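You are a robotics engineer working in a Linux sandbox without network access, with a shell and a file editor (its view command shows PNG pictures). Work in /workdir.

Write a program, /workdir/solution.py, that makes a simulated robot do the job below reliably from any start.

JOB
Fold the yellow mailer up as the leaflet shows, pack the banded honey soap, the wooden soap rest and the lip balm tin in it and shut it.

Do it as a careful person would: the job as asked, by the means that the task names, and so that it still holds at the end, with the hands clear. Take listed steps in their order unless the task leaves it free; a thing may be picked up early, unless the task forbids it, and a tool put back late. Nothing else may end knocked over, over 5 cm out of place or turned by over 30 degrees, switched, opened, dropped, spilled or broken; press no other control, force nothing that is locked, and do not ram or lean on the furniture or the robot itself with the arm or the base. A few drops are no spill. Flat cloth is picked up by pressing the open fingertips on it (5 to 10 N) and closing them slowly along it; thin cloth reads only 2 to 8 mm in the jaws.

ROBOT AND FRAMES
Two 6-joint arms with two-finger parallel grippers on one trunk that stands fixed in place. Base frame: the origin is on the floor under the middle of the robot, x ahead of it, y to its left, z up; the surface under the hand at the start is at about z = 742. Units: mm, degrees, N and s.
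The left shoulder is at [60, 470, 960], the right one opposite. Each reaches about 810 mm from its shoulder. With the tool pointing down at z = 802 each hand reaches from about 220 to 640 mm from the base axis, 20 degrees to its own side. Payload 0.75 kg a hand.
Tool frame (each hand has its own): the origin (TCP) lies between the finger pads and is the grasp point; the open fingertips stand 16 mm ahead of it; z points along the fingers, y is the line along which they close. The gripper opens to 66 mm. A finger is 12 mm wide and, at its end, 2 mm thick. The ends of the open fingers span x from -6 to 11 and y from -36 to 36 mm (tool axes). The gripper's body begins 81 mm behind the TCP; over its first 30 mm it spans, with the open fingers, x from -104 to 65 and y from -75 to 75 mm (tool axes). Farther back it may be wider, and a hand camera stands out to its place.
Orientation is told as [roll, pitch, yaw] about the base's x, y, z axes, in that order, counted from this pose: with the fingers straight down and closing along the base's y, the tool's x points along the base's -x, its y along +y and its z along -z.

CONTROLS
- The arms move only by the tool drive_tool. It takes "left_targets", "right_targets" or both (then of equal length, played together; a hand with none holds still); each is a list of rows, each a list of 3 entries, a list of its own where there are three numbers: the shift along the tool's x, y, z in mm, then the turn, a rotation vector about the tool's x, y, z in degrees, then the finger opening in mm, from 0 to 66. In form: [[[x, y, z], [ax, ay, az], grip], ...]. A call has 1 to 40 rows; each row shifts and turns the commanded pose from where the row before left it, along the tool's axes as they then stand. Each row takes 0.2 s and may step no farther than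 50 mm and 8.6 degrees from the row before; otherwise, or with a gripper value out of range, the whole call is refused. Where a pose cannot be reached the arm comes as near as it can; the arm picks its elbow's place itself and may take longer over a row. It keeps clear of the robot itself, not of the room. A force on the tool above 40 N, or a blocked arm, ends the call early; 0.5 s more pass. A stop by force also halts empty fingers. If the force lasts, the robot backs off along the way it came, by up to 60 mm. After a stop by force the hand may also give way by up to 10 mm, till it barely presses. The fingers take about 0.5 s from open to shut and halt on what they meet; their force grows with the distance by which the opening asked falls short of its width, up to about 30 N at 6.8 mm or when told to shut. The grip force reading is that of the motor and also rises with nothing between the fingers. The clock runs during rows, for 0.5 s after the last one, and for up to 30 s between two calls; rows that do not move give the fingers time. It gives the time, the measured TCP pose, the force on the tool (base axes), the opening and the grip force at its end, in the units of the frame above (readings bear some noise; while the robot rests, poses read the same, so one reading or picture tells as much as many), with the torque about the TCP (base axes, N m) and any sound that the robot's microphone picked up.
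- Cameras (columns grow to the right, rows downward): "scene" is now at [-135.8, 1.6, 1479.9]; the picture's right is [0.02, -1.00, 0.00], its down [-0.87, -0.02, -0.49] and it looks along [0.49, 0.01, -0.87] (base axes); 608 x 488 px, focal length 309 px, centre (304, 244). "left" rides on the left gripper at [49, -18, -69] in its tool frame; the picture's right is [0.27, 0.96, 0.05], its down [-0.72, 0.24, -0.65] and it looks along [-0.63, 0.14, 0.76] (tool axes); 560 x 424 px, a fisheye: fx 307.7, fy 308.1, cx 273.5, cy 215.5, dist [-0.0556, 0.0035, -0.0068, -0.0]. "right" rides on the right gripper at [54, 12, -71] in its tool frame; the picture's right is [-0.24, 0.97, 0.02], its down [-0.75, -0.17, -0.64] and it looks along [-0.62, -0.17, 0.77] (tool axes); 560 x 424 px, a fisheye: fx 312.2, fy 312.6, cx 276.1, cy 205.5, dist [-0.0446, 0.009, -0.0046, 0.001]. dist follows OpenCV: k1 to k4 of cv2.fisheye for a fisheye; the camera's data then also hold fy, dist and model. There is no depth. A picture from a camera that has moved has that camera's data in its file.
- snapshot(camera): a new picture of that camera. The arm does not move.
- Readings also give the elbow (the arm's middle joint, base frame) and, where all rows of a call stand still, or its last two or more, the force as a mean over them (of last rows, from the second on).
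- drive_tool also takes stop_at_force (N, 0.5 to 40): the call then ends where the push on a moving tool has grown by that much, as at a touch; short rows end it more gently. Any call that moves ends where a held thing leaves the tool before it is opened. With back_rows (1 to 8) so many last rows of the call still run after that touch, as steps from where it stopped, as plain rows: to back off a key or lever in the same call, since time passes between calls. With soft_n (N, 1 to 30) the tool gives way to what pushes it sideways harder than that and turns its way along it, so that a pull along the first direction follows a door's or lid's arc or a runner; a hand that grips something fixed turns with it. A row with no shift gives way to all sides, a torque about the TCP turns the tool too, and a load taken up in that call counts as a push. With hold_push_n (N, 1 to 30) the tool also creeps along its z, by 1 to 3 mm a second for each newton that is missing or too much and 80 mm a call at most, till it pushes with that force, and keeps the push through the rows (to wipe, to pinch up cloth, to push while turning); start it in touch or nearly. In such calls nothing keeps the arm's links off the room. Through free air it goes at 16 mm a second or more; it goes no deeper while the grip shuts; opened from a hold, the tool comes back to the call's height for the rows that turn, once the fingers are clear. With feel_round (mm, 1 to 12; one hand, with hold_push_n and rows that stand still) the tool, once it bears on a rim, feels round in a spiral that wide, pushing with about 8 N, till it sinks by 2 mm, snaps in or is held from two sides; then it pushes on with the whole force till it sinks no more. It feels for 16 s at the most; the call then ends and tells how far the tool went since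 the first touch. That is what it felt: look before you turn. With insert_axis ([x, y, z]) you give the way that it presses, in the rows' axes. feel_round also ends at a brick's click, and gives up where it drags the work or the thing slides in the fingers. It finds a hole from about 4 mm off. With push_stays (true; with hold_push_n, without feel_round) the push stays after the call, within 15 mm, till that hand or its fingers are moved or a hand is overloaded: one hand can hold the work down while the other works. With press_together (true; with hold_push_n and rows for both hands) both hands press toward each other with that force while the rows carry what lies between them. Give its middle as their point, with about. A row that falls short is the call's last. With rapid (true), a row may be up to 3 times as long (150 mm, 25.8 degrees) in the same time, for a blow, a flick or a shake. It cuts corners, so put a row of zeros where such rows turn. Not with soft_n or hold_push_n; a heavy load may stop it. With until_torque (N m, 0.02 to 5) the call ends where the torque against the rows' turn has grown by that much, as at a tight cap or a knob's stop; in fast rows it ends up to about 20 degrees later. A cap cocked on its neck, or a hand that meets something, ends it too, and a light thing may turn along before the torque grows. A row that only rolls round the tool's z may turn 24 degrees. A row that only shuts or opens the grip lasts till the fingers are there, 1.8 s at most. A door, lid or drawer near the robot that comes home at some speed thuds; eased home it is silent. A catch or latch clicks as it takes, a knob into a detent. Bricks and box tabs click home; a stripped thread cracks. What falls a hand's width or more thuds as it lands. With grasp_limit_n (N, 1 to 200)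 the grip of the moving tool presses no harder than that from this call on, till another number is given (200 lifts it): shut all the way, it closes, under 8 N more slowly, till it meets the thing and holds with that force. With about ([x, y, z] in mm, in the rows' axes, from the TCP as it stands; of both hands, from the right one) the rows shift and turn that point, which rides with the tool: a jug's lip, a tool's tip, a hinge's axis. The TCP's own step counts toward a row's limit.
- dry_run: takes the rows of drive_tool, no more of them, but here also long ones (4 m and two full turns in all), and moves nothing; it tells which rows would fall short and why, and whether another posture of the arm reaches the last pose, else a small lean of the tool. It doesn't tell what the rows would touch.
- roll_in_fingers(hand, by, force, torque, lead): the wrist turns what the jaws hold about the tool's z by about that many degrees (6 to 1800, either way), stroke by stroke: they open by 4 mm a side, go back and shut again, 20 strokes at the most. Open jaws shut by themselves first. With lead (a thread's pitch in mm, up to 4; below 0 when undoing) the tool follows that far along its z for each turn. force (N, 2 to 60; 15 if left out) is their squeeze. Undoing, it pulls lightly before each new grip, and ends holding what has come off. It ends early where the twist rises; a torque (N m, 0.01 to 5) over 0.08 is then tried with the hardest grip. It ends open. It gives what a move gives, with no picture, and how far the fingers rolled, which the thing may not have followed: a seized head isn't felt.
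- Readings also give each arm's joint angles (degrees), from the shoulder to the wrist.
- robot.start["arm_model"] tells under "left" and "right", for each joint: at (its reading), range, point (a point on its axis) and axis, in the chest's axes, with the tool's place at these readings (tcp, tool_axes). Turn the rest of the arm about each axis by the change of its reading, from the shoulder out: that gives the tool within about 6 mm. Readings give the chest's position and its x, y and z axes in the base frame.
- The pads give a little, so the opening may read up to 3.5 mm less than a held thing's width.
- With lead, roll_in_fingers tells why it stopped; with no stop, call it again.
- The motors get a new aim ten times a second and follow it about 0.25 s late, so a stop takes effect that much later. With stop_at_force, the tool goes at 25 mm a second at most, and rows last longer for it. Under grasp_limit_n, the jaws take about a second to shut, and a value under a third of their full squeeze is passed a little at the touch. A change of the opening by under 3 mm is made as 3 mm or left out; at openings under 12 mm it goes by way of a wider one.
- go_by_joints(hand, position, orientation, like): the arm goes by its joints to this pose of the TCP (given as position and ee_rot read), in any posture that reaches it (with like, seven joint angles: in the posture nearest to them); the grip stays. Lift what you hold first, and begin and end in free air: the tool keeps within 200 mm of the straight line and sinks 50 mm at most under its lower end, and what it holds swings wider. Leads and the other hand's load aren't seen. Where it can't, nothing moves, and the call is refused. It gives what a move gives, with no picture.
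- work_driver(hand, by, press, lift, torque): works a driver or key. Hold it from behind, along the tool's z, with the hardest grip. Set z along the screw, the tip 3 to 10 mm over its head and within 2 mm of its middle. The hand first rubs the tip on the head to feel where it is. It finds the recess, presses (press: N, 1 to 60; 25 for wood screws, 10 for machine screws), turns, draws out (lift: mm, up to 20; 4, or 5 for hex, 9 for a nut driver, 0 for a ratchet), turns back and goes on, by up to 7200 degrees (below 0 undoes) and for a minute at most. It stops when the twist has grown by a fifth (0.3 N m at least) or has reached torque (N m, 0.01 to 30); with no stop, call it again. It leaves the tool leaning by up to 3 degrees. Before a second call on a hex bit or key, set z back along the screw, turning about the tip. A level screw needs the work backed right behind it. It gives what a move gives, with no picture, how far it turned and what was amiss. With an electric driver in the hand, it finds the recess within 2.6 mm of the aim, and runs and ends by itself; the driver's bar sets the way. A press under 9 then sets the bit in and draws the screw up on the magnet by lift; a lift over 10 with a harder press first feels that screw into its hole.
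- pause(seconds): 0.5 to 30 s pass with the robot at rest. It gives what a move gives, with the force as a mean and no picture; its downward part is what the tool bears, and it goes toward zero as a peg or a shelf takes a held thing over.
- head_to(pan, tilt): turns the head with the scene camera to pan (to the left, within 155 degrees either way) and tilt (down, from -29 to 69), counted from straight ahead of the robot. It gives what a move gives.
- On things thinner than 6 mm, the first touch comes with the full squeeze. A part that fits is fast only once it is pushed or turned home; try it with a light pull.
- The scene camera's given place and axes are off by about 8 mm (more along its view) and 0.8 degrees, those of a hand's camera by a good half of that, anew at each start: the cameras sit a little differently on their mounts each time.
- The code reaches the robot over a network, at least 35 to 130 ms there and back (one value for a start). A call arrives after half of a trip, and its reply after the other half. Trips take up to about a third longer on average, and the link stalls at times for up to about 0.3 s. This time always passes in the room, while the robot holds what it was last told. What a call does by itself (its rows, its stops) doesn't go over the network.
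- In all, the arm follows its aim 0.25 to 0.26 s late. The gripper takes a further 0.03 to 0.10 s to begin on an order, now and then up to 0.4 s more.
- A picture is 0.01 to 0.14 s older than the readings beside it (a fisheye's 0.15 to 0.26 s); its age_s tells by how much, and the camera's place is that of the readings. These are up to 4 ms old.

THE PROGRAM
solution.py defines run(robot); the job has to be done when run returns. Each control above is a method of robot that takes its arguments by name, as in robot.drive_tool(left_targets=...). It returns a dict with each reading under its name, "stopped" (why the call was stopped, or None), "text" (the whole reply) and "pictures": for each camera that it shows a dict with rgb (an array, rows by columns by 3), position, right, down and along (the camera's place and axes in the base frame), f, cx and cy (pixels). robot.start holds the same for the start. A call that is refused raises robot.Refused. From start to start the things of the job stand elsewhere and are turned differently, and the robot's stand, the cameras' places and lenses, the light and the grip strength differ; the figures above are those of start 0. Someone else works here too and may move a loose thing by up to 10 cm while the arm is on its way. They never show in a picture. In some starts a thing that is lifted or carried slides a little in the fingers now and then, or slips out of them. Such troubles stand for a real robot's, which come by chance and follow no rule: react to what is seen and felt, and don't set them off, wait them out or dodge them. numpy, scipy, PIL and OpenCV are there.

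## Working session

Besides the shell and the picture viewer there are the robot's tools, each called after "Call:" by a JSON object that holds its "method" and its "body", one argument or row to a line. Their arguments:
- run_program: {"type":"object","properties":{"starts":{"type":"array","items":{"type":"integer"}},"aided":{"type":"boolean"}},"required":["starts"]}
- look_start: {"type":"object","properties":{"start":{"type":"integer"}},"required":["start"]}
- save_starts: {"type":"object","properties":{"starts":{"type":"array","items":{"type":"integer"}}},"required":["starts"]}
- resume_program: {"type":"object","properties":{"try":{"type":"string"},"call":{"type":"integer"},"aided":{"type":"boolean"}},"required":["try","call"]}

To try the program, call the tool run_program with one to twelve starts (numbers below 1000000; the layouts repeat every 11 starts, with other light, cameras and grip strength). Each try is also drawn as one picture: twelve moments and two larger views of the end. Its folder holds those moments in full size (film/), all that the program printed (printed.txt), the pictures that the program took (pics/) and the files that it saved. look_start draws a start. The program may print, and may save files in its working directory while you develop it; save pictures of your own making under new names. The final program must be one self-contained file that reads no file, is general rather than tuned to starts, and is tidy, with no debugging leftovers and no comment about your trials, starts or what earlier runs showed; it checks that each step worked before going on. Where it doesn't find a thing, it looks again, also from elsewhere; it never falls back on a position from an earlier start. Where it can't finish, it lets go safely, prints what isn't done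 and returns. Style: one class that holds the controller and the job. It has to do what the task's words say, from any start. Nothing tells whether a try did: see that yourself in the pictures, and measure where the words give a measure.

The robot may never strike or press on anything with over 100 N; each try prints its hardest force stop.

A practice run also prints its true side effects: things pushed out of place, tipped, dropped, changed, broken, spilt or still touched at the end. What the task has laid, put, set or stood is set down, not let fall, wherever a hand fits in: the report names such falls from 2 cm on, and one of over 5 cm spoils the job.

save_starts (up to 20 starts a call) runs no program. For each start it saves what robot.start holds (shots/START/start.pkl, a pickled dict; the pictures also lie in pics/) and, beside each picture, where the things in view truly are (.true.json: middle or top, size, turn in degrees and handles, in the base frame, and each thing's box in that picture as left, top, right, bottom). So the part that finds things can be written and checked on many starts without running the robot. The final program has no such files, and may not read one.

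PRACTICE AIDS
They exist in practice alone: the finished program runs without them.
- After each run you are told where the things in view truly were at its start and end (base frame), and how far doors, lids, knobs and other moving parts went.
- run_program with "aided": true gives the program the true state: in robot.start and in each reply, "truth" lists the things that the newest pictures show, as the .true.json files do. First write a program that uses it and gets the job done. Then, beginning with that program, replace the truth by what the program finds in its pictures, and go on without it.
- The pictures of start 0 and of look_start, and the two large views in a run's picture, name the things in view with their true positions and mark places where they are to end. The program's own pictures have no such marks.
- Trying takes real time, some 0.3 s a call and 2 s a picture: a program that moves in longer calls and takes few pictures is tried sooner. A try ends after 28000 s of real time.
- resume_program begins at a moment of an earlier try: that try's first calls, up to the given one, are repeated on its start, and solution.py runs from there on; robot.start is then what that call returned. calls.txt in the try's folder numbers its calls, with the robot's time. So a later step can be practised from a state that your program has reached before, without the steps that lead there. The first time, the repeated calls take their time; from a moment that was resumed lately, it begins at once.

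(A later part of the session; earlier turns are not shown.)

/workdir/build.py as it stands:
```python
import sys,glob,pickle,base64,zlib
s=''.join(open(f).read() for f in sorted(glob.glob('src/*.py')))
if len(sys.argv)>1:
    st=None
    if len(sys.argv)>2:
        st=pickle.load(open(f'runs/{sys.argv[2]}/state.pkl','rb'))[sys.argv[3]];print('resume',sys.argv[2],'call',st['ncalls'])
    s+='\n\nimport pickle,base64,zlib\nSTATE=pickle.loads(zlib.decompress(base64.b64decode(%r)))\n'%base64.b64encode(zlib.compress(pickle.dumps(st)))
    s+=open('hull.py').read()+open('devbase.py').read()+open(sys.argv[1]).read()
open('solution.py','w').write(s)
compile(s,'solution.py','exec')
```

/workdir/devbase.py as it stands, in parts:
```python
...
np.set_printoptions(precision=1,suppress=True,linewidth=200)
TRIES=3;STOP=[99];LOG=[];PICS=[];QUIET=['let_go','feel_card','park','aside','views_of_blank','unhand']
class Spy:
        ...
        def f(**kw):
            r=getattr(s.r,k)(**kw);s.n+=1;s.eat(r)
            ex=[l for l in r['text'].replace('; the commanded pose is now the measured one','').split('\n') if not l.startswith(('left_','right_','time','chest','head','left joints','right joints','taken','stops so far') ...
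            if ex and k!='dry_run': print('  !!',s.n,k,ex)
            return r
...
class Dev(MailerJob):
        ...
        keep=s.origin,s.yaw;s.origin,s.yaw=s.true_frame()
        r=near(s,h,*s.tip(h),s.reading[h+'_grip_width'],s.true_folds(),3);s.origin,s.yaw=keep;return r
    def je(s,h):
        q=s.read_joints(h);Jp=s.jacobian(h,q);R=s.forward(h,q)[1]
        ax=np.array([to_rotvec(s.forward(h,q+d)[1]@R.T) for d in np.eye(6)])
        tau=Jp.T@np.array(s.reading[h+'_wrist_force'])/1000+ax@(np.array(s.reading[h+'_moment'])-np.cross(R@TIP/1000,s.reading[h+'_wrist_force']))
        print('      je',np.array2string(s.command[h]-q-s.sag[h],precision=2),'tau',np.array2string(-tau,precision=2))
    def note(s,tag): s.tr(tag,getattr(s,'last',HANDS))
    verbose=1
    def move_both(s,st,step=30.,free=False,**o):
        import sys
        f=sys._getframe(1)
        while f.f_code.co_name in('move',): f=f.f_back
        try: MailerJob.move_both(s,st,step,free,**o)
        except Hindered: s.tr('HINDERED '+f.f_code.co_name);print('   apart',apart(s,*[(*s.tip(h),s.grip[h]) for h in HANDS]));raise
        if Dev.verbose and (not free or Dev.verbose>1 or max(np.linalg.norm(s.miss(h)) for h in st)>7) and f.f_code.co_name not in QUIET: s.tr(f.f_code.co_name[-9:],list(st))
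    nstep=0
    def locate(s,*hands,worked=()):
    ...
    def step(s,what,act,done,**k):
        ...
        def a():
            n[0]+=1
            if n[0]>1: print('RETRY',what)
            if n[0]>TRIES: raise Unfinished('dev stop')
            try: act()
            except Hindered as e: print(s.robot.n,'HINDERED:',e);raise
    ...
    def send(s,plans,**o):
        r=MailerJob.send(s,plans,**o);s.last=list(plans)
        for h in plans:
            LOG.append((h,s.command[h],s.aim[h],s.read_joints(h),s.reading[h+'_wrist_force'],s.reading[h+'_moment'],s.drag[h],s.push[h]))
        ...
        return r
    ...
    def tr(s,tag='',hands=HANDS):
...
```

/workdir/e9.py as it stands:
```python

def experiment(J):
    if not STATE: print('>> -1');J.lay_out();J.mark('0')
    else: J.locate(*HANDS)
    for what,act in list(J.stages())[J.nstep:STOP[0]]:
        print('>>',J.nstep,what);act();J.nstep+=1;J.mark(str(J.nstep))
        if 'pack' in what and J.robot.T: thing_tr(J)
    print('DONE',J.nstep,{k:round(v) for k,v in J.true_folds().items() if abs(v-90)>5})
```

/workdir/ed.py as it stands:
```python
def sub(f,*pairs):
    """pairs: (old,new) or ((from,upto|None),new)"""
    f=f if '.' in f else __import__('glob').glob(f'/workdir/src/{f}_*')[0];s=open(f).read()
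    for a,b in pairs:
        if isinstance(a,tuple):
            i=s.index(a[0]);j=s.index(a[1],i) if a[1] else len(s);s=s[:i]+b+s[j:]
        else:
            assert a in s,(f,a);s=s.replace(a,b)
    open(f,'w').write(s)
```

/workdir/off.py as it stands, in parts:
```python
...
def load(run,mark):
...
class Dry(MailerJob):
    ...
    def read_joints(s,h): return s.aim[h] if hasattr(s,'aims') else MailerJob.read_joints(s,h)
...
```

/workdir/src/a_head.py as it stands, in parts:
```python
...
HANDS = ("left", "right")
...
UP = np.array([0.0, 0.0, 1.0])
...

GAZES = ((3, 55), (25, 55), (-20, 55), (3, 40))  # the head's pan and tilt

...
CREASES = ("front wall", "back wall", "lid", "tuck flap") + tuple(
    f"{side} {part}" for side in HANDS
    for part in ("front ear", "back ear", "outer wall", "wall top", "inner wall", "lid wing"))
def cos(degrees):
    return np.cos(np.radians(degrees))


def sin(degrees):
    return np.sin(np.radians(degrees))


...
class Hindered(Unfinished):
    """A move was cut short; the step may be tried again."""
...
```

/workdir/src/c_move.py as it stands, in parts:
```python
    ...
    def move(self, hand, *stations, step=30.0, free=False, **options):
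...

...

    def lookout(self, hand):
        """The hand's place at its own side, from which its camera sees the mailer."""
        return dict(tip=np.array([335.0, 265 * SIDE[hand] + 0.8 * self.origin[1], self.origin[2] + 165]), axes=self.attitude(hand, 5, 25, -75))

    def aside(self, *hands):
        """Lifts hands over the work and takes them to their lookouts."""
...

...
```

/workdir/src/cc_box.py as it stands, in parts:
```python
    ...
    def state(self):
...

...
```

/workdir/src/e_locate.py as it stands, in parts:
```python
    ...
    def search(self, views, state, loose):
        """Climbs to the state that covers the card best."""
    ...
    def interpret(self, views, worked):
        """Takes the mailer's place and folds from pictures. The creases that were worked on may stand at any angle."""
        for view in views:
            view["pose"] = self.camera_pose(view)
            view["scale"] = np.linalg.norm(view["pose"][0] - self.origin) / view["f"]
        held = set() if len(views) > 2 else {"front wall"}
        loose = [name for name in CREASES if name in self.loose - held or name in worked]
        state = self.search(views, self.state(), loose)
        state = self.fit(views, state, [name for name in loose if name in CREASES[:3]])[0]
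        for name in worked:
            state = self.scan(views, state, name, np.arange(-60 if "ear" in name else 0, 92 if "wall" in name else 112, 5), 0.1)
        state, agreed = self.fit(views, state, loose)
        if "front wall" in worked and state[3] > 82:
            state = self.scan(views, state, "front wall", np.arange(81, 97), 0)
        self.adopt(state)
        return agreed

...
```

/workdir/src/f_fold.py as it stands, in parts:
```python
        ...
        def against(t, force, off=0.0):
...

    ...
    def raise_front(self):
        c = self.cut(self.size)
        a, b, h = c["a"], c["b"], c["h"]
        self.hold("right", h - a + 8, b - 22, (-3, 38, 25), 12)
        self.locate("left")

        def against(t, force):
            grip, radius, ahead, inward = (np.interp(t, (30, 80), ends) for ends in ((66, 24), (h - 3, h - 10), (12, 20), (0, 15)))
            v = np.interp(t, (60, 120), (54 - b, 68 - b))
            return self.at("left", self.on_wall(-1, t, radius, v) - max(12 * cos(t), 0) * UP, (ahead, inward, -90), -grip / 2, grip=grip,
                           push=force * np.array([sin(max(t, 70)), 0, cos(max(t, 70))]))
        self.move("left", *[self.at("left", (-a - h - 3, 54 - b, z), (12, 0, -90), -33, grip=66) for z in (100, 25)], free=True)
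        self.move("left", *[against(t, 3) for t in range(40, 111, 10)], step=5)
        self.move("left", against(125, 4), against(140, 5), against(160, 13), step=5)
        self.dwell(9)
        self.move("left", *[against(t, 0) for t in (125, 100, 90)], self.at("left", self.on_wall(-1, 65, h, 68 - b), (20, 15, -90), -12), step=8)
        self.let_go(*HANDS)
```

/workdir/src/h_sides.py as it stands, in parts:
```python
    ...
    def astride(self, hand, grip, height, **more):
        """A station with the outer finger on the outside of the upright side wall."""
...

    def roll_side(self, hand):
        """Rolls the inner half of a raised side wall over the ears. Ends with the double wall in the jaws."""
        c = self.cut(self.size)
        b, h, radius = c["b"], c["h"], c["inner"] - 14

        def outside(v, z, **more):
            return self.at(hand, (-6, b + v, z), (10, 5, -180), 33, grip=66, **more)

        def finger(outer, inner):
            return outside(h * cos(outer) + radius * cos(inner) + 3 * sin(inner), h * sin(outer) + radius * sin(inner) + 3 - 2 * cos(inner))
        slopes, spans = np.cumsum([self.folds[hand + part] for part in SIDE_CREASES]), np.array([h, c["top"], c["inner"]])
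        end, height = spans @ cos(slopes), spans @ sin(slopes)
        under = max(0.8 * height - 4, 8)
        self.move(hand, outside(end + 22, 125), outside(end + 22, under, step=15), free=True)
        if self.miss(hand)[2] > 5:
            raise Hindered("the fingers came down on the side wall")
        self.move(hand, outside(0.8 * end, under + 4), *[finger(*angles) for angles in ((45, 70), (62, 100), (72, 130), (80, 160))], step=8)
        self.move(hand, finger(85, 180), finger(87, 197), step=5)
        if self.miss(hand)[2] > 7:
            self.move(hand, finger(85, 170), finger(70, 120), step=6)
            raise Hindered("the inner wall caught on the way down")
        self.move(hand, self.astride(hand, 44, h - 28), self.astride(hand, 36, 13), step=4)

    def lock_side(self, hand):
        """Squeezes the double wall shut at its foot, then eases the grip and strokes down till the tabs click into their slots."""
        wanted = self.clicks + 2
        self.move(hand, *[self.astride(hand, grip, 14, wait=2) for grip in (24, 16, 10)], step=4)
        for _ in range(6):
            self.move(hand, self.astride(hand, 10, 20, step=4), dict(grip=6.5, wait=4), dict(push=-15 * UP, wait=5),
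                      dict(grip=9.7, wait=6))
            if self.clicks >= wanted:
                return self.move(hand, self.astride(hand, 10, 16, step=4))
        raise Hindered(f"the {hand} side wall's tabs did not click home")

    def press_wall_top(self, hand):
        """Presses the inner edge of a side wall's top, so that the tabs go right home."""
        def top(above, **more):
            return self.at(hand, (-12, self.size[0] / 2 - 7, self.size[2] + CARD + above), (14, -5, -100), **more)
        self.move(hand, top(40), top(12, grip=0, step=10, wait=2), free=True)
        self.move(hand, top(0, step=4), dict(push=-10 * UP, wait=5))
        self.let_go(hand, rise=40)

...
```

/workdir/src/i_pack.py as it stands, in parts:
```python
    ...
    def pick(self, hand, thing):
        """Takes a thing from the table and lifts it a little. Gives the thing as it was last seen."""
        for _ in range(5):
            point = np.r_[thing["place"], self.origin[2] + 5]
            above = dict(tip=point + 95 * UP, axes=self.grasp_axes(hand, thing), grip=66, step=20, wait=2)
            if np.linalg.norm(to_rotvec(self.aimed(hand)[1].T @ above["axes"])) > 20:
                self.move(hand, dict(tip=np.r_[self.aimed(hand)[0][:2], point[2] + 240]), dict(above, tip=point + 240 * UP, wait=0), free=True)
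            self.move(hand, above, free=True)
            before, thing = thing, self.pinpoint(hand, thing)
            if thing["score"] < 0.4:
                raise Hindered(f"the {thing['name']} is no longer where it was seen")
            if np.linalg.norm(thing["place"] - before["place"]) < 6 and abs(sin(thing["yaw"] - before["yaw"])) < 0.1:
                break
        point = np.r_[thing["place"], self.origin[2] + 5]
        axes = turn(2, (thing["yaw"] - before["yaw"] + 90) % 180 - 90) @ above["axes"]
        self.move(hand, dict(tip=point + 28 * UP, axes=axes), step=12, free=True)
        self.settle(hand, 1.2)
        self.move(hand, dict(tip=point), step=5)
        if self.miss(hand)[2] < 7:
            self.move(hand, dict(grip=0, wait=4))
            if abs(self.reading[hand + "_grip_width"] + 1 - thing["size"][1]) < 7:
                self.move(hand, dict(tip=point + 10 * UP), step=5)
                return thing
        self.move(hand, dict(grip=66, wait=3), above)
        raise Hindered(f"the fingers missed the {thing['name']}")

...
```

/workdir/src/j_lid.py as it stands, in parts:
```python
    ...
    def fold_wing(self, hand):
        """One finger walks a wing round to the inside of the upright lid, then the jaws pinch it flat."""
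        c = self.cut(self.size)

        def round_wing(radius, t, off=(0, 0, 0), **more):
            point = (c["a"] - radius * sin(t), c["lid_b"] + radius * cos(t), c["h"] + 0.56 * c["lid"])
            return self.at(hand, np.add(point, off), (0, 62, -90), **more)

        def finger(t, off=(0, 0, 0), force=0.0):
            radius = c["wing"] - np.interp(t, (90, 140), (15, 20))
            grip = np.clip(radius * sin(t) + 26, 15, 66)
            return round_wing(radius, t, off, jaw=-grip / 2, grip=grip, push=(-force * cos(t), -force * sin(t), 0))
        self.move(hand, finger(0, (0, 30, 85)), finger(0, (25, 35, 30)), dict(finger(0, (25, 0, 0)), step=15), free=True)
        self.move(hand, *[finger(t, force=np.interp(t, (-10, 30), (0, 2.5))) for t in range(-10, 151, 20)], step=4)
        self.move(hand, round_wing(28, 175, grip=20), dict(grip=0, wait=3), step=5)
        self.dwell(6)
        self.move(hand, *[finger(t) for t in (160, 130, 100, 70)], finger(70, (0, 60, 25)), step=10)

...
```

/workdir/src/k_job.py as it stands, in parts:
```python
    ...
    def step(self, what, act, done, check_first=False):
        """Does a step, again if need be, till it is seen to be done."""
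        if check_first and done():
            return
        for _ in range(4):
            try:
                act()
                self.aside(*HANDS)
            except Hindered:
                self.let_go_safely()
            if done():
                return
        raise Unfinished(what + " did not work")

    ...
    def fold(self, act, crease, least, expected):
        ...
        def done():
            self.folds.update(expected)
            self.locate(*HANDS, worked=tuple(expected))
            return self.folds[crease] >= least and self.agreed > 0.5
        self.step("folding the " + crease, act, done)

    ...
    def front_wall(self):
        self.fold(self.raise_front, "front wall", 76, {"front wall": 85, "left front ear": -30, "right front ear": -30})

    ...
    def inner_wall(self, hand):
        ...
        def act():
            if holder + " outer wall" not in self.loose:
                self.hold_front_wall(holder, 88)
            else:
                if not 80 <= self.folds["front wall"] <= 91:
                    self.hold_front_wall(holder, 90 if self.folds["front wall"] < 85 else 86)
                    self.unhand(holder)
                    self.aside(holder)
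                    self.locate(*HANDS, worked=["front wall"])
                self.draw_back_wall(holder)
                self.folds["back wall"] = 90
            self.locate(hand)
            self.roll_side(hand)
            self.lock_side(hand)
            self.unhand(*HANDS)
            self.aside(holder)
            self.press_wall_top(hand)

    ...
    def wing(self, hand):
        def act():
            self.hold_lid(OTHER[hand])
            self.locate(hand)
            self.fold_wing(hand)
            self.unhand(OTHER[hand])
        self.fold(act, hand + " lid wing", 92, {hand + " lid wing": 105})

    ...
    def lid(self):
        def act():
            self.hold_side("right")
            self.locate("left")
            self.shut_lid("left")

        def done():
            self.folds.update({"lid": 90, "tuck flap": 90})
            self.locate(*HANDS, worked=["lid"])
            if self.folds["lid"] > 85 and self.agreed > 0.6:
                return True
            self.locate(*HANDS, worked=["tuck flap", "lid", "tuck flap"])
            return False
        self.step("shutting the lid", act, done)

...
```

View /workdir/view/m.png

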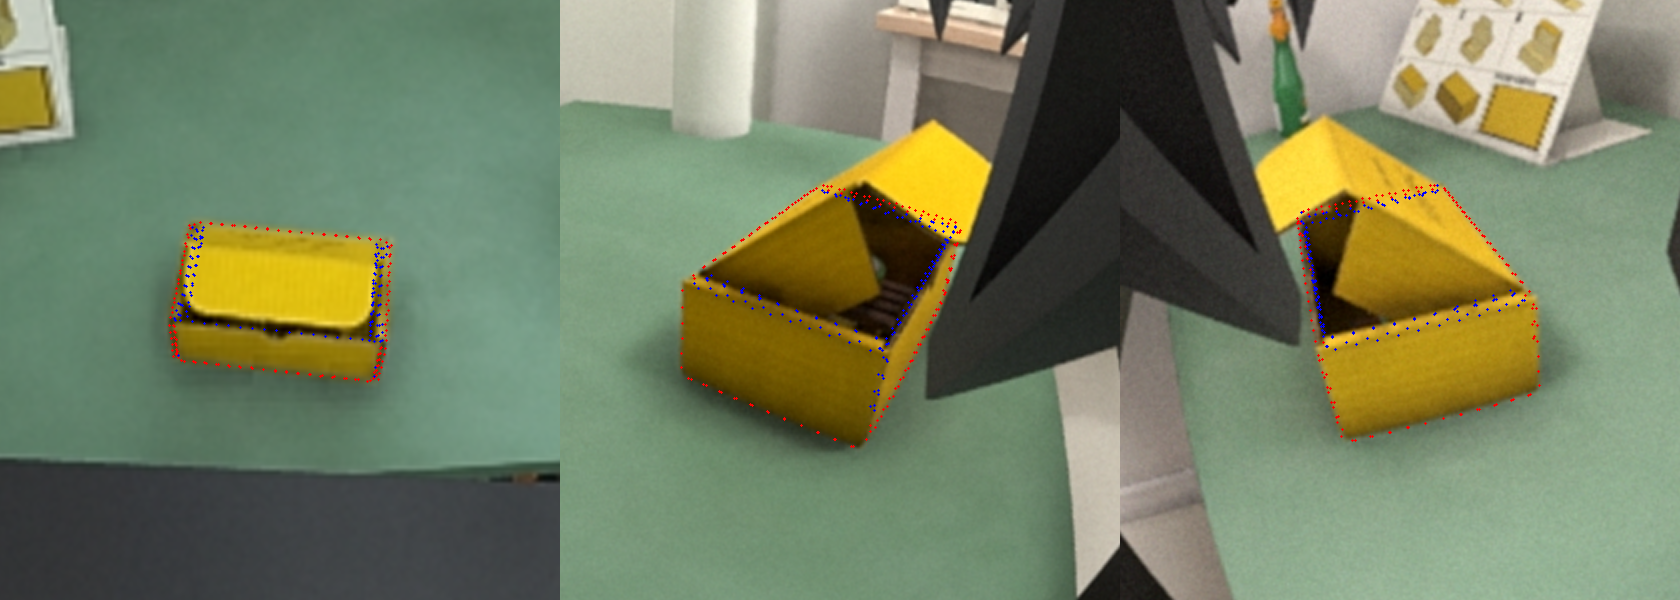

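```bash
cd /workdir && python3 - <<'E'
from ed import sub
sub('e',('''92 if "wall" in name else 112, 5), 0.1)''','''92 if "wall" in name or name == "lid" else 112, 5), 2 if name in CREASES[2:4] or "outer" in name else 0.1)'''))
sub('devbase.py',("s.tr(f.f_code.co_name[-9:],list(st))","s.tr(f.f_code.co_name[-9:],HANDS if Dev.both else list(st))"),("    verbose=1\n","    verbose=1;both=0\n"))
E
OMP_NUM_THREADS=1 python3 vt.py 064_start5 064_start1 064_start2 064_start3| cut -c1-600; for s in 1 2 3 4; do ./s 064_start$s 16 16 150 | grep -E "shut_lid|!!" | head -7;echo; done; (cat e9.py; echo "Dev.both=1") > e10.py; python3 build.py e10.py 064_start5 16
```

```text
## 064_start5
3/228 (1.3 3.4 y0.0)lfe-35/-27; 3/237 lfe-35/-28; 4/242 lfe-35/-28; 5/256 lfe-35/-28; 8/321 fw85/89; 9/326 (-0.4 3.0 y0.4) n0.69; 16/486 tf90/64; 
 mean [-0.3  0.   0.3  0.3] sd [0.7 1.1 0.3 0.2]
## 064_start1
5/244 lfe-32/-25; 8/309 fw86/89; 9/314  n0.62; 13/414 llw111/102; 14/419 llw111/102; 14/430 llw111/102; 15/434 llw111/102; 15/444 llw111/102; 16/448 llw111/102; 16/466 lid104/91 llw111/102; 
 mean [ 0.7 -0.1  0.1  0.3] sd [0.3 0.7 0.2 0.2]
## 064_start2
4/215 rfe92/101; 4/224 rfe92/101; 5/230 rfe92/101; 5/239 rfe92/101; 6/245 rfe92/101; 6/257 rfe92/101 row48/42 rwt0/12; 7/262 rfe92/101 rwt4/12; 7/274 rfe92/101; 8/278 rfe92/101; 8/302 lwt90/80 liw90/100 rfe92/101; 8/305 lwt72/80 rfe92/101; 8/309 lwt72/80 rfe92/101; 8/322 fw85/88 lwt90/80 liw90/100 rfe92/101; 9/327 lwt90/80 liw90/100 rfe92/101 n0.68; 9/344 lwt90/80 liw90/100; 10/366 lwt90/80 liw90/100; 11/388 lwt90/80 liw90/100; 12/408 lwt90/80 liw90/100; 13/413 lwt90/80 liw90/100; 13/424 lwt90/80 liw90/100; 14/429 lwt90/80 liw90/100; 14/440 lwt90/80 liw90/100; 15/445 lwt90/80 liw90/100; 15/455
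 mean [-0.   0.2 -0.5  0.3] sd [0.6 0.9 0.3 0.2]
## 064_start3
0/171 fw59/56; 1/175 fw59/56; 2/199 fw91/88; 3/204  n0.70; 3/213 lfe-39/-29; 4/218 lfe-39/-29; 4/227 lfe-39/-31; 5/232 lfe-39/-29; 6/259 rwt0/8; 9/301 (1.6 2.7 y-0.9) n0.61; 13/402 llw110/102; 14/407 llw110/102; 14/418 llw110/102; 15/425 llw110/102; 15/435 llw110/102; 16/439 llw110/102; 16/458 llw110/102; 
 mean [ 0.9  0.3 -0.2  0.3] sd [0.5 0.7 0.3 0.2]
452 shut_lid: L[-15 -22 102] m[0 -3 5] F[-3 -5 5] g41:2 <fp0/tf -1> bw=91 lid=51 tf=111
453 shut_lid: L[-18 -22 92] m[0 -2 3] F[-3 -4 4] g41:2 <fp0/tf -1> lid=58
454 shut_lid: L[-19 -21 83] m[1 -2 3] F[-2 -4 2] g40:2 <fp0/tf -1,fm0/lid 2> lid=65 rlw=104 tf=115
455 shut_lid: L[-18 -22 78] m[3 -2 8] F[-6 1 13] g39:27 <fp0/tf -1,fm0/lid 1> bw=88 lid=71 rlw=106
456 shut_lid: L[-21 -18 82] m[6 2 4] F[1 1 3] g46:3 <fp0/tf -1,fm0/lid 2> bw=90 lid=68 rlw=108 tf=104
458 shut_lid: L[-32 -17 82] m[7 3 4] F[0 4 3] g66:0 <fm0/lid 2> box[-5 0 0] y-1 lid=69 rlw=102
459 shut_lid: L[-36 -17 65] m[5 3 1] F[1 -1 5] g66:0 <fm0/lid 2> box[-6 0 0] y-1 lid=91 tf=89

461 shut_lid: L[78 -14 191] m[3 5 -9] F[-2 2 0] g66:0 <fp0/tf 2> 
465 shut_lid: L[-17 -20 105] m[2 -1 1] F[-2 -4 2] g41:2 <fp0/tf 0,fm0/lid 1> lid=53 tf=115
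466 shut_lid: L[-19 -20 97] m[3 0 2] F[-3 -3 5] g41:4 <fp0/tf 0,fm0/lid -1> lid=59
467 shut_lid: L[-20 -20 92] m[5 -1 7] F[-4 -1 8] g41:5 <fp0/tf 0,fm0/lid -1> bw=88 lid=64
 !! 468 drive_tool ['stopped in row 4 (left hand): the held thing left the tool']
 !! 469 drive_tool ['stopped in row 1 (left hand): the held thing left the tool']
470 shut_lid: L[-14 -14 75] m[12 5 2] F[0 -3 1] g39:0 <fp0/tf 1,fm0/lid 0> box[19 4 0] bw=90 lid=78 tf=99

444 shut_lid: L[-18 -19 107] m[-1 0 3] F[-3 -2 5] g41:3 <fp0/tf 0> lid=55 tf=110
445 shut_lid: L[-22 -18 97] m[-1 1 2] F[-3 -3 2] g41:2 <fp0/tf 0> lid=60
446 shut_lid: L[-26 -18 86] m[-1 1 1] F[-3 -4 2] g41:2 <fp0/tf 0> lid=67
447 shut_lid: L[-28 -18 75] m[0 1 1] F[-6 -1 8] g41:3 <fp0/tf 0,fm0/lid 0> lid=74 rlw=107
448 shut_lid: L[-30 -17 79] m[3 3 2] F[0 2 3] g44:1 <fp0/tf 1,fm0/lid 1> lid=71 tf=100
450 shut_lid: L[-42 -18 80] m[4 2 2] F[-1 3 2] g66:0 <fm0/lid 1> box[-6 -2 0] y-1 rlw=102
451 shut_lid: L[-46 -17 60] m[1 2 -1] F[1 0 4] g66:0 <fm0/lid 1> box[-6 -2 0] y-1 bw=91 lid=91 tf=88

435 shut_lid: L[-18 -21 104] m[-1 -2 3] F[-3 -6 4] g41:2 <fp0/tf 1,fm0/lid 3> lid=54 tf=109
436 shut_lid: L[-21 -20 94] m[0 -1 1] F[-1 -6 2] g39:3 <fp0/tf 0,fm0/lid 0> lid=60 tf=113
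437 shut_lid: L[-21 -20 90] m[2 -1 7] F[-4 -3 5] g39:3 <fp0/tf 1,fm0/lid 0> lid=64
438 shut_lid: L[-24 -20 77] m[1 -1 5] F[-5 0 7] g39:4 <fp0/tf 1,fm0/lid 0> bw=88 lid=76 tf=111
439 shut_lid: L[-29 -17 81] m[1 4 -2] F[-1 3 1] g45:0 <fm0/lid 0> bw=90 lid=74 tf=101
441 shut_lid: L[-39 -17 83] m[3 3 0] F[-2 3 1] g66:0 <fm0/lid 0> 
442 shut_lid: L[-42 -17 66] m[3 3 -1] F[0 0 4] g66:0 <fm0/lid 0> lid=91 tf=88

resume 064_start5 call 460
```

```bash
cd /workdir && cat > t.py <<'E'
from off import *
np.set_printoptions(precision=2)
for r in ('064_start5','064_start2','064_start3'):
    S=pickle.load(open(f'runs/{r}/state.pkl','rb'))
    for k in ('7','8','9','10','15','16','17'): print(r[-1],k,S[k]['sag']['left'],S[k]['sag']['right'])
E
python3 t.py; grep -h "held thing" runs/064_start[523]/printed.txt | cut -c1-90
```

```text
5 7 [ 0.1   0.15 -0.78  0.22  0.76 -0.38] [ 0.04 -0.   -0.35 -1.34  0.48  1.12]
5 8 [-0.16  0.07 -0.62  0.73  0.48 -0.88] [ 0.17  0.08 -0.38 -1.28  0.52  1.09]
5 9 [-0.22  0.21 -0.46  0.52  0.37 -0.77] [ 0.16 -0.5  -0.36 -1.18  0.69  1.  ]
5 10 [-0.41 -0.16 -0.42  1.24  0.47 -1.07] [ 0.07  0.2  -0.43 -0.73  0.19  0.58]
5 15 [-0.27  0.61 -0.65  0.59  0.29 -0.42] [ 0.11  0.33 -0.47 -0.63 -0.09  0.41]
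5 16 [-0.2   0.46 -0.7   0.2   0.56 -0.22] [-0.07  0.43 -0.49 -0.73 -0.12  0.09]
5 17 [-0.38  0.   -0.34  0.28  0.33 -0.3 ] [ 0.21  0.59 -0.73 -1.33  0.24  1.02]
2 7 [-0.26 -0.27  0.2   0.82  0.23 -0.9 ] [-0.03  0.66  0.49  0.48  0.04 -0.31]
2 8 [-0.21 -0.46  0.47  1.02  0.02 -0.9 ] [-0.05  0.51  0.55  0.71  0.15 -0.55]
2 9 [-0.15 -0.66  0.07  0.41  0.07  0.07] [ 0.37 -0.77  0.68 -0.45 -0.05  0.32]
2 10 [ 0.34 -0.73 -0.6   0.47  0.6   0.53] [ 0.16  0.02 -0.16 -0.53  0.11  0.4 ]
2 15 [ 0.28 -0.63 -0.54  0.39  0.48  0.88] [ 0.09 -0.11  0.18 -0.34 -0.57  0.09]
2 16 [ 0.11 -0.54 -0.77  0.2   0.53  0.6 ] [ 0.1  -0.01 -0.09 -0.61 -0.4   0.68]
2 17 [-0.34 -0.7  -0.48  0.61  0.23  0.02] [ 0.35  0.06  0.03 -1.07 -0.16  1.07]
3 7 [-0.06  0.37 -0.42  0.63  0.27 -0.31] [-0.05 -0.    0.23 -0.48 -0.14  0.2 ]
3 8 [-0.04  0.25 -0.46  1.25  0.28 -1.09] [-0.14 -0.1   0.32 -0.29 -0.16 -0.16]
3 9 [ 0.12  0.29 -0.57  0.79  0.48 -0.7 ] [ 0.1  -0.57  0.41 -0.71 -0.3   0.59]
3 10 [ 0.36 -0.32 -0.35  1.09  0.7  -0.37] [ 0.01  0.18 -0.19 -0.5   0.03  0.48]
3 15 [ 0.05 -0.45  0.3   0.73 -0.3  -0.02] [ 0.35  0.02 -0.53 -0.98 -0.21  1.04]
3 16 [ 0.03 -0.21  0.08  0.67 -0.25 -0.21] [ 0.25  0.02 -0.24 -1.1  -0.44  1.07]
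3 17 [ 0.23 -0.9   0.75  0.5  -0.19  0.16] [ 0.18  0.05 -0.16 -0.94 -0.48  0.79]
  !! 283 drive_tool ['stopped in row 11 (left hand): the held thing left the tool']
  !! 332 drive_tool ['stopped in row 11 (right hand): the held thing left the tool']
  !! 468 drive_tool ['stopped in row 4 (left hand): the held thing left the tool']
  !! 469 drive_tool ['stopped in row 1 (left hand): the held thing left the tool']
  !! 305 drive_tool ['stopped in row 11 (right hand): the held thing left the tool']
  !! 307 drive_tool ['stopped in row 10 (right hand): the held thing left the tool']
  !! 309 drive_tool ['stopped in row 10 (left hand): the held thing left the tool']
  !! 331 drive_tool ['stopped in row 11 (right hand): the held thing left the tool']
  !! 473 drive_tool ['stopped in row 1 (left hand): the held thing left the tool']
```

Call:
{"method": "resume_program", "body": {
  "try": "064_start5",
  "call": 460,
  "aided": true
}}

```text
start 5: the program ran to its end; ended at 1187 s after 28 calls; force stops 0; side effects: none; picture: runs/065_start5/film.png
truly, at the start (base frame, mm): yellow mailer middle [359.0, 96.0, 743.0], turned -140.0 degrees; banded honey soap middle [340.0, 411.0, 752.0], turned -4.0 degrees; yellow mailer inside top [361.0, 92.0, 744.0], turned -140.0 degrees; wooden soap rest middle [499.0, -245.0, 750.0], turned -101.0 degrees; lip balm tin middle [368.0, -230.0, 750.0], turned -104.0 degrees; yellow mailer right back ear middle [328.0, -44.0, 743.0], turned to 0.0 degrees (shut 90.0, open 0.0); yellow mailer right lid wing middle [392.0, -105.0, 743.0], turned to 0.0 degrees (shut 90.0, open 0.0); yellow mailer right outer wall middle [264.0, 15.0, 743.0], turned to -0.0 degrees (shut 90.0, open 0.0); yellow mailer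 right wall top middle [237.0, -8.0, 743.0], turned to -0.0 degrees (shut 90.0, open 0.0); yellow mailer back wall middle [416.0, 29.0, 743.0], turned to -0.0 degrees (shut 90.0, open 0.0); yellow mailer lid middle [471.0, -37.0, 743.0], turned to -0.0 degrees (shut 90.0, open 0.0); yellow mailer right inner wall middle [211.0, -30.0, 743.0], turned to -0.0 degrees (shut 90.0, open 0.0); yellow mailer tuck flap middle [525.0, -100.0, 743.0], turned to -0.0 degrees (shut 90.0, open 0.0); yellow mailer right front ear middle [215.0, 87.0, 743.0], turned to -0.0 degrees (shut 90.0, open 0.0); yellow mailer left front ear middle [390.0, 236.0, 743.0], turned to -0.0 degrees (shut 90.0, open 0.0); yellow mailer left lid wing middle [552.0, 31.0, 743.0], turned to 0.0 degrees (shut 90.0, open 0.0)
truly, at the end (base frame, mm): yellow mailer left wall top middle [390.0, 92.0, 806.0], turned to 90.4 degrees (shut 90.0, open 0.0); yellow mailer right wall top middle [389.0, -87.0, 806.0], turned to 91.2 degrees (shut 90.0, open 0.0); yellow mailer left outer wall middle [391.0, 96.0, 775.0], turned to 89.6 degrees (shut 90.0, open 0.0); yellow mailer left inner wall middle [390.0, 88.0, 775.0], turned to 88.9 degrees (shut 90.0, open 0.0); yellow mailer right outer wall middle [389.0, -91.0, 775.0], turned to 89.6 degrees (shut 90.0, open 0.0); yellow mailer right inner wall middle [389.0, -84.0, 775.0], turned to 88.1 degrees (shut 90.0, open 0.0); yellow mailer lid middle [390.0, 2.0, 803.0], turned to 91.4 degrees (shut 90.0, open 0.0); yellow mailer front wall middle [333.0, 3.0, 774.0], turned to 89.4 degrees (shut 90.0, open 0.0); surface cleaner bottle middle [373.0, 606.0, 854.0], turned 85.0 degrees; kitchen roll middle [685.0, -407.0, 856.0], turned -75.0 degrees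; mailer leaflet middle [658.0, 461.0, 874.0], turned -78.0 degrees
truly, parts that move: yellow mailer right back ear turns from 90 (shut) to 0 (open) degrees: 0 at the start, 0 to 172 on the way, 89.5 at the end; yellow mailer right lid wing turns from 90 (shut) to 0 (open) degrees: 0 at the start, 0 to 172 on the way, 102.1 at the end; yellow mailer right outer wall turns from 90 (shut) to 0 (open) degrees: -0 at the start, -0.2 to 90.4 on the way, 89.6 at the end; yellow mailer right wall top turns from 90 (shut) to 0 (open) degrees: -0 at the start, -0 to 99.2 on the way, 91.2 at the end; yellow mailer back wall turns from 90 (shut) to 0 (open) degrees: -0 at the start, -0 to 137.2 on the way, 91 at the end; yellow mailer lid turns from 90 (shut) to 0 (open) degrees: -0 at the start, -5 to 91.4 on the way, 91.4 at the end; yellow mailer right inner wall turns from 90 (shut) to 0 (open) degrees: -0 at the start, -0.1 to 106.8 on the way, 88.1 at the end; yellow mailer tuck flap turns from 90 (shut) to 0 (open) degrees: -0 at the start, -0 to 114.5 on the way, 88.1 at the end
```

```bash
cd /workdir && ./s 065_start5 16 16 400 | sed 's/<fp0\/row[^>]*>//; s/<f.0\/r[^>]*>//' | head -24
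```

```text
>> 16 shut the lid
466 hold_side: L[-42 259 171] m[4 -5 6] F[2 0 0] g66:0 R[-24 -87 67] m[0 0 -1] F[2 0 18] g46:0 <fp3/row 2,fp0/rwt 0,fp0/riw 1,fm0/rfe 2,fm0/row 2,fm0/rwt 0,fm0/riw 1> bw=89 fw=90 lbe=90 lfe=90 liw=89 llw=102 low=90 lwt=90 rfe=90 riw=88 rlw=102 row=90 rwt=91 tf=53
468 loc a0.84 375,0,-1 lid-3
469 shut_lid: L[76 -16 195] m[-1 3 -8] F[-3 3 0] g66:0 <fp0/tf 2> R[-26 -86 67] m[0 1 -1] F[1 0 19] g46:0 <fp3/row 2,fp0/rwt 0,fp0/riw 1,fm0/rfe 2,fm0/row 2,fm0/rwt 0,fm0/riw 1> 
473 shut_lid: L[-16 -19 107] m[4 1 2] F[-3 -3 5] g41:6 <fp0/tf 0,fm0/lid 0> R[-26 -86 67] m[0 0 -1] F[1 0 18] g46:0 <fp3/row 2,fp0/rwt 0,fp0/riw 1,fm0/rfe 2,fm0/row 2,fm0/rwt 0,fm0/riw 1> lid=53 tf=114
474 shut_lid: L[-17 -19 103] m[6 0 8] F[-4 0 8] g41:5 <fp0/tf 0,fm0/lid 0> R[-26 -86 67] m[0 0 -1] F[2 1 17] g46:0 <fp3/row 2,fp0/rwt 0,fp0/riw 1,fm0/rfe 2,fm3/row 2,fm0/rwt 0,fm0/riw 1> lid=57
475 shut_lid: L[-21 -19 93] m[4 0 7] F[-5 -1 7] g40:3 <fp0/tf 0,fm0/lid 0> R[-26 -86 67] m[0 0 -1] F[0 0 20] g46:0 <fp21/lid 2,fp3/row 2,fp0/rwt 0,fp0/riw 1,fp18/rlw 2,fm0/rfe 2,fm3/row 2,fm0/rwt 0,fm0/riw 1> bw=88 lid=66
 !! 476 drive_tool ['stopped in row 2 (left hand): the held thing left the tool']
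477 shut_lid: L[-17 -14 74] m[10 5 -1] F[0 -2 4] g41:5 <fp0/fw 2,fp0/tf 1,fm0/lid 1> R[-25 -86 68] m[1 1 0] F[0 -1 1] g46:0  box[16 4 0] y1 bw=91 lid=80 tf=104
478 shut_lid: L[-35 -18 80] m[-2 2 -6] F[-3 3 0] g44:0 <fm0/lid 2> R[-25 -86 68] m[1 1 0] F[-1 -1 -1] g46:0  box[15 4 0] y0 tf=97
480 shut_lid: L[-42 -19 82] m[3 1 -4] F[-1 3 2] g66:0 <fm0/lid 1> R[-16 -127 121] m[8 9 22] F[1 3 -1] g46:0 box[14 4 0] y0 
481 shut_lid: L[-44 -18 67] m[3 1 -2] F[-1 3 14] g66:0 <fm0/lid 0> R[-16 -127 121] m[8 9 23] F[2 2 -1] g46:0 box[14 4 0] y0 lid=91 tf=88
482 shut_lid: L[-44 -18 67] m[3 1 -2] F[1 2 18] g66:0 <fm0/lid 0> R[-16 -127 121] m[8 9 23] F[2 1 -1] g46:0 box[14 4 0] y0 
488 loc a0.95 389,3,-1 lid95 VERR lid95/91
DONE 17 {'left lid wing': 102, 'right lid wing': 102}
. 
```

```bash
cd /workdir && python3 - <<'E'
from ed import sub
sub('c',(("                self.command.update({hand: self.read_joints(hand) for hand in plans})","                first += int("),'''                idle = {hand: [(self.command[hand], self.grip[hand])] for hand in HANDS if hand not in plans}
                self.command = {hand: self.read_joints(hand) for hand in HANDS}
                harmless = re.search(r"row (\\d+).*held thing left", self.reading["text"])
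                if not harmless:
                    self.aim, self.push = dict(self.command), {hand: np.zeros(3) for hand in HANDS}
                    raise Hindered("a hand was stopped on its way")
                if idle:
                    self.send(idle)
'''))
E
for s in 1 2 3 4 5; do ./s 064_start$s 0 1 150 | grep -E " hold:|ise_front" | cut -c1-150; echo; done; ./s 064_start2 8 8 170 | grep -v back_off
```

```text
160 hold: R[88 -79 5] m[0 2 1] F[-1 -1 21] g0:23 <fp0/bw 1,fm0/bw 0> 
185 hold: R[16 -82 5] m[-1 2 1] F[-7 -6 23] g0:23 <fp0/base 1,fm0/base 0> 
189 ise_front: L[-28 -42 49] m[-4 -2 -3] F[-5 3 1] g25:2 <fm0/fw -1> box[3 3 0] y-2 fw=103
190 ise_front: L[-2 -43 31] m[-8 -5 8] F[-13 9 27] g25:1 <fm0/fw 0> box[3 3 0] y-2 fw=148 lfe=-28 rfe=-28
192 ise_front: L[-62 -36 56] m[3 2 -2] F[3 -4 -1] g24:0 <fp3/fw 2> box[3 3 0] y-2 fw=84 lfe=-33 rfe=-33

140 hold: R[99 -69 4] m[4 1 0] F[-2 -4 20] g0:21 <fp0/bw 0,fm0/bw 0> 
165 hold: R[16 -73 5] m[1 1 1] F[-5 -7 22] g0:22 <fp0/base 1,fm0/base 0> box[0 1 0] y1 
169 ise_front: L[-31 -31 53] m[-4 -1 -2] F[-6 2 0] g25:2 <fm0/fw 0> fw=108
170 HINDERED raise_front: L[-3 -31 33] m[0 0 0] F[0 -1 5] g24:0 <fm0/fw 0> R[17 -71 8] m[4 3 4] F[0 1 2] g0:0 <fm33/fw 1,fm54/rfe 0> box[2 -1 0] y0 fw

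148 hold: R[95 -70 4] m[3 0 0] F[0 -1 18] g0:26 <fp0/bw 0,fm0/bw -1> 
173 hold: R[7 -72 5] m[1 0 1] F[-5 -7 22] g0:26 <fp0/base 1,fm0/base 0> 
177 ise_front: L[-37 -31 45] m[-5 -3 -3] F[-5 2 1] g25:2 <fm0/fw 0> fw=104
178 ise_front: L[-13 -30 28] m[-9 -5 6] F[-16 14 29] g25:2 <fm0/fw 0> fw=149 lfe=-30 rfe=-30
180 ise_front: L[-66 -25 51] m[4 1 -3] F[2 -3 -1] g24:0 <fp3/fw 0> fw=88 lfe=-39 rfe=-39

142 hold: R[95 -74 4] m[2 1 0] F[-3 -5 22] g0:23 <fp0/bw 0,fm0/bw 0> 
167 hold: R[16 -78 5] m[0 1 1] F[-5 -6 23] g0:25 <fp0/base 1,fm0/base 0> 
171 ise_front: L[-29 -36 52] m[-3 -2 -2] F[-5 2 1] g25:2 <fm0/fw 0> box[2 2 0] y-1 fw=106
172 ise_front: L[-2 -35 32] m[-7 -4 7] F[-15 10 27] g25:2 <fm0/fw 0> box[2 2 0] y-1 fw=149 lfe=-33 rfe=-33
174 ise_front: L[-66 -31 60] m[3 0 -1] F[1 -3 -1] g24:0 <fp0/fw 0> box[3 2 0] y-1 fw=85 lfe=-42 rfe=-42

172 hold: R[97 -65 4] m[0 4 0] F[-3 -3 20] g0:23 <fp0/bw 0,fm0/bw 0> 
197 hold: R[14 -68 5] m[0 3 1] F[-3 -4 20] g0:25 <fp0/base 0,fm0/base 0> bw=70
201 ise_front: L[-30 -29 55] m[-2 -2 -1] F[-5 1 2] g25:1 <fm0/fw 0> fw=110
202 ise_front: L[-1 -27 32] m[-5 -2 7] F[-14 11 27] g25:1 <fm0/fw 0> box[2 1 0] y-1 fw=152 lfe=-42 rfe=-42
204 ise_front: L[-69 -23 59] m[4 2 -3] F[2 -4 0] g24:0 <fp3/fw 0> box[2 1 0] y-1 fw=85 lfe=-36 rfe=-36

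>> 8 lock the left side
276 back_wall: R[25 -99 24] m[0 -6 -5] F[2 4 2] g2:28 <fp0/rbe -1,fm0/rbe 0> box[-1 -6 0] y0 bw=90 fw=83 low=44 rbe=89
278 loc a0.72 387,-8,0 fw83 bw90 low44 lwt2 row42 rwt14
280 roll_side: L[-2 102 79] m[4 4 0] F[-3 4 3] g66:0 <fp0/liw 0> box[3 -5 0] y1 liw=12 low=90 lwt=46
281 roll_side: L[0 89 53] m[6 2 2] F[0 2 3] g66:0 <fp0/liw 0> box[3 -5 0] y1 liw=25 lwt=86
282 roll_side: L[-3 79 14] m[3 -1 1] F[1 -1 2] g37:0 <fp0/liw 0,fm0/low 2> box[1 -2 0] y0 lfe=89 liw=57 low=89 lwt=95
 !! 283 drive_tool ['stopped in row 11 (left hand): the held thing left the tool']
284 lock_side: L[-7 96 15] m[-1 3 1] F[3 -4 0] g10:2 <fp0/liw -1,fm0/low 0> box[-2 3 0] y0 lbe=90 liw=110 lwt=69
285 lock_side: L[-13 100 13] m[-7 7 -7] F[1 -3 1] g10:2 <fp0/liw -1,fm0/low 1> box[-6 6 0] y1 liw=106 lwt=74
286 lock_side: L[-14 99 13] m[-8 7 -6] F[3 -4 2] g10:2 <fp0/liw 0,fm0/low 1> box[-6 6 0] y1 liw=103 lwt=77
287 lock_side: L[-14 100 14] m[-8 7 -6] F[2 -3 2] g10:1 <fp0/liw -1,fm0/low 1> box[-6 6 0] y0 rbe=87
288 lock_side: L[-14 100 14] m[-8 7 -6] F[3 -3 2] g10:1 <fp0/lfe 3,fp0/liw -1,fm0/low 1> box[-5 6 0] y0 liw=101 lwt=79
289 lock_side: L[-14 100 14] m[-8 7 -6] F[1 -3 2] g10:1 <fp0/lfe 3,fp0/liw -1,fm0/low 1> box[-4 6 0] y0 
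290 lock_side: L[-14 99 13] m[-8 7 -6] F[1 -2 0] g10:1 <fp0/liw 0,fm0/low 1> box[-3 6 0] y-1 
290 HINDERED: the left side wall's tabs did not click home
302 loc a0.92 386,-5,-1 fw83 bw90 low88 row42 rwt11
305 loc a0.92 386,-5,-1 fw83 bw90 low88 lwt73 liw95 row42 rwt11
RETRY locking the left side wall
307 back_wall: R[26 -96 26] m[1 -3 -4] F[0 -1 4] g2:28 <fp0/rbe -1,fm0/rbe 0> box[1 -3 0] y0 rbe=89 row=40
309 loc a0.81 387,-10,-1 fw83 bw90 low88 lwt72 row42 rwt13
 !! 310 drive_tool ['heard: click, click', 'stopped in row 27 (left hand): the force on the tool passed its limit at 50 N (the readings are from after the stop)']
310 HINDERED roll_side: L[11 122 60] m[0 0 0] F[2 0 3] g66:1 <fp0/low 0,fp0/lwt 0> R[36 -101 26] m[10 -14 -4] F[2 0 0] g2:27 <fp3/rbe -1,fm0/rbe 1> box[12 -10 0] y-1 rbe=
 apart (83, 'rail', 'rail')
310 HINDERED: a hand was stopped on its way
322 loc a0.91 400,-20,-1 fw85 bw91 low88 row41 rwt11
```

```bash
cd /workdir && python3 - <<'E'
from ed import sub
sub('f',('''        self.move("left", against(125, 4), against(140, 5), against(160, 13), step=5)
''','''        self.move("left", against(125, 4), against(140, 5), step=5)
        self.move_both({"left": [against(160, 10)], "right": [dict(push=-4 * UP)]}, step=5)
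'''))
sub('h',('''        end, height = spans @ cos(slopes), spans @ sin(slopes)
''','''        end, height = max(zip(np.cumsum(spans * cos(slopes)), np.cumsum(spans * sin(slopes))))
'''),
(("        for _ in range(6):\n            self.move(hand, self.astride(hand, 10, 20","    def press_wall_top"),'''        for _ in range(5):
            self.move(hand, self.astride(hand, 10, 20, step=4), dict(grip=6.5, wait=4), dict(push=-15 * UP, wait=5),
                      dict(grip=9.7, wait=6))
            if self.clicks >= wanted:
                break
        self.move(hand, self.astride(hand, 10, 16, step=4))

'''))
sub('j',('round_wing(28, 175, grip=20), dict(grip=0, wait=3), step=5)','round_wing(28, 172, grip=24), dict(grip=12, wait=3), step=5)'))
sub('c',('''    def lookout(self, hand):''','''    def lookout(self, hand, height=165.0):'''),('self.origin[2] + 165]','self.origin[2] + height]'))
sub('k',('''            return self.folds[crease] >= least and self.agreed > 0.5
''','''            return self.folds[crease] >= next(enough) and self.agreed > 0.5
        enough = iter(np.linspace(least, least - 6, TRIES))
'''),("for _ in range(4):","for _ in range(TRIES):"),('"front wall", 76,','"front wall", 80,'),
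('hand + " lid wing", 92, {hand + " lid wing": 105}','hand + " lid wing", 90, {hand + " lid wing": 98}'),
("if not 80 <= self.folds","if not 85 <= self.folds"),
(('            self.folds.update({"lid": 90, "tuck flap": 90})','        self.step("shutting'),'''            self.move_both({hand: [self.lookout(hand, 45), dict(wait=10)] for hand in HANDS}, step=20, free=True)
            self.folds.update({"lid": 90, "tuck flap": 90})
            self.locate(*HANDS, worked=["lid"])
            self.aside(*HANDS)
            if self.folds["lid"] > 87 and self.agreed > 0.6:
                return True
            self.locate(*HANDS, worked=["tuck flap", "lid", "tuck flap"])
            return False
'''))
sub('a',("GAZES = (","TRIES = 4  # of each step\nGAZES = ("))
sub('devbase.py',("TRIES=3;","DEVTRIES=3;"),("n[0]>TRIES","n[0]>DEVTRIES"))
E
cat > e10.py <<'E'

def experiment(J):
    J.locate(*HANDS,worked=["lid"]);J.locate(*HANDS, worked=["tuck flap", "lid", "tuck flap"]);print('>> 16');J.lid();print('DONE')
E
python3 build.py e10.py 064_start5 17
```

```text
resume 064_start5 call 486
```

Call:
{"method": "resume_program", "body": {
  "try": "064_start5",
  "call": 486,
  "aided": true
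}}

```text
start 5: the program ran to its end; ended at 1252 s after 33 calls; force stops 0; side effects: none; picture: runs/066_start5/film.png
truly, at the start (base frame, mm): yellow mailer middle [359.0, 96.0, 743.0], turned -140.0 degrees; banded honey soap middle [340.0, 411.0, 752.0], turned -4.0 degrees; yellow mailer inside top [361.0, 92.0, 744.0], turned -140.0 degrees; wooden soap rest middle [499.0, -245.0, 750.0], turned -101.0 degrees; lip balm tin middle [368.0, -230.0, 750.0], turned -104.0 degrees; yellow mailer right back ear middle [328.0, -44.0, 743.0], turned to 0.0 degrees (shut 90.0, open 0.0); yellow mailer right lid wing middle [392.0, -105.0, 743.0], turned to 0.0 degrees (shut 90.0, open 0.0); yellow mailer right outer wall middle [264.0, 15.0, 743.0], turned to -0.0 degrees (shut 90.0, open 0.0); yellow mailer right wall top middle [237.0, -8.0, 743.0], turned to -0.0 degrees (shut 90.0, open 0.0); yellow mailer back wall middle [416.0, 29.0, 743.0], turned to -0.0 degrees (shut 90.0, open 0.0); yellow mailer lid middle [471.0, -37.0, 743.0], turned to -0.0 degrees (shut 90.0, open 0.0); yellow mailer right inner wall middle [211.0, -30.0, 743.0], turned to -0.0 degrees (shut 90.0, open 0.0); yellow mailer tuck flap middle [525.0, -100.0, 743.0], turned to -0.0 degrees (shut 90.0, open 0.0); yellow mailer right front ear middle [215.0, 87.0, 743.0], turned to -0.0 degrees (shut 90.0, open 0.0); yellow mailer left front ear middle [390.0, 236.0, 743.0], turned to -0.0 degrees (shut 90.0, open 0.0); yellow mailer left lid wing middle [552.0, 31.0, 743.0], turned to 0.0 degrees (shut 90.0, open 0.0)
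truly, at the end (base frame, mm): yellow mailer right wall top middle [362.0, -83.0, 806.0], turned to 91.2 degrees (shut 90.0, open 0.0); yellow mailer left wall top middle [392.0, 94.0, 806.0], turned to 90.4 degrees (shut 90.0, open 0.0); yellow mailer right outer wall middle [362.0, -86.0, 775.0], turned to 89.6 degrees (shut 90.0, open 0.0); yellow mailer left outer wall middle [393.0, 98.0, 775.0], turned to 89.6 degrees (shut 90.0, open 0.0); yellow mailer right inner wall middle [363.0, -79.0, 775.0], turned to 88.1 degrees (shut 90.0, open 0.0); yellow mailer left inner wall middle [392.0, 91.0, 775.0], turned to 88.9 degrees (shut 90.0, open 0.0); yellow mailer lid middle [378.0, 6.0, 803.0], turned to 91.4 degrees (shut 90.0, open 0.0); yellow mailer front wall middle [321.0, 15.0, 774.0], turned to 89.4 degrees (shut 90.0, open 0.0); surface cleaner bottle middle [373.0, 606.0, 854.0], turned 85.0 degrees; kitchen roll middle [685.0, -407.0, 856.0], turned -75.0 degrees; mailer leaflet middle [658.0, 461.0, 874.0], turned -78.0 degrees
truly, parts that move: yellow mailer right back ear turns from 90 (shut) to 0 (open) degrees: 0 at the start, 0 to 0 on the way, 0 at the end; yellow mailer right lid wing turns from 90 (shut) to 0 (open) degrees: 0 at the start, 0 to 102.3 on the way, 102.1 at the end; yellow mailer right outer wall turns from 90 (shut) to 0 (open) degrees: -0 at the start, -0 to 90.2 on the way, 89.6 at the end; yellow mailer right wall top turns from 90 (shut) to 0 (open) degrees: -0 at the start, -0 to 91.3 on the way, 91.2 at the end; yellow mailer back wall turns from 90 (shut) to 0 (open) degrees: -0 at the start, -0 to 91.2 on the way, 90.9 at the end; yellow mailer lid turns from 90 (shut) to 0 (open) degrees: -0 at the start, -1.1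 to 91.4 on the way, 91.4 at the end; yellow mailer right inner wall turns from 90 (shut) to 0 (open) degrees: -0 at the start, -0 to 88.1 on the way, 88.1 at the end; yellow mailer tuck flap turns from 90 (shut) to 0 (open) degrees: -0 at the start, -0 to 114.5 on the way, 88.2 at the end
```

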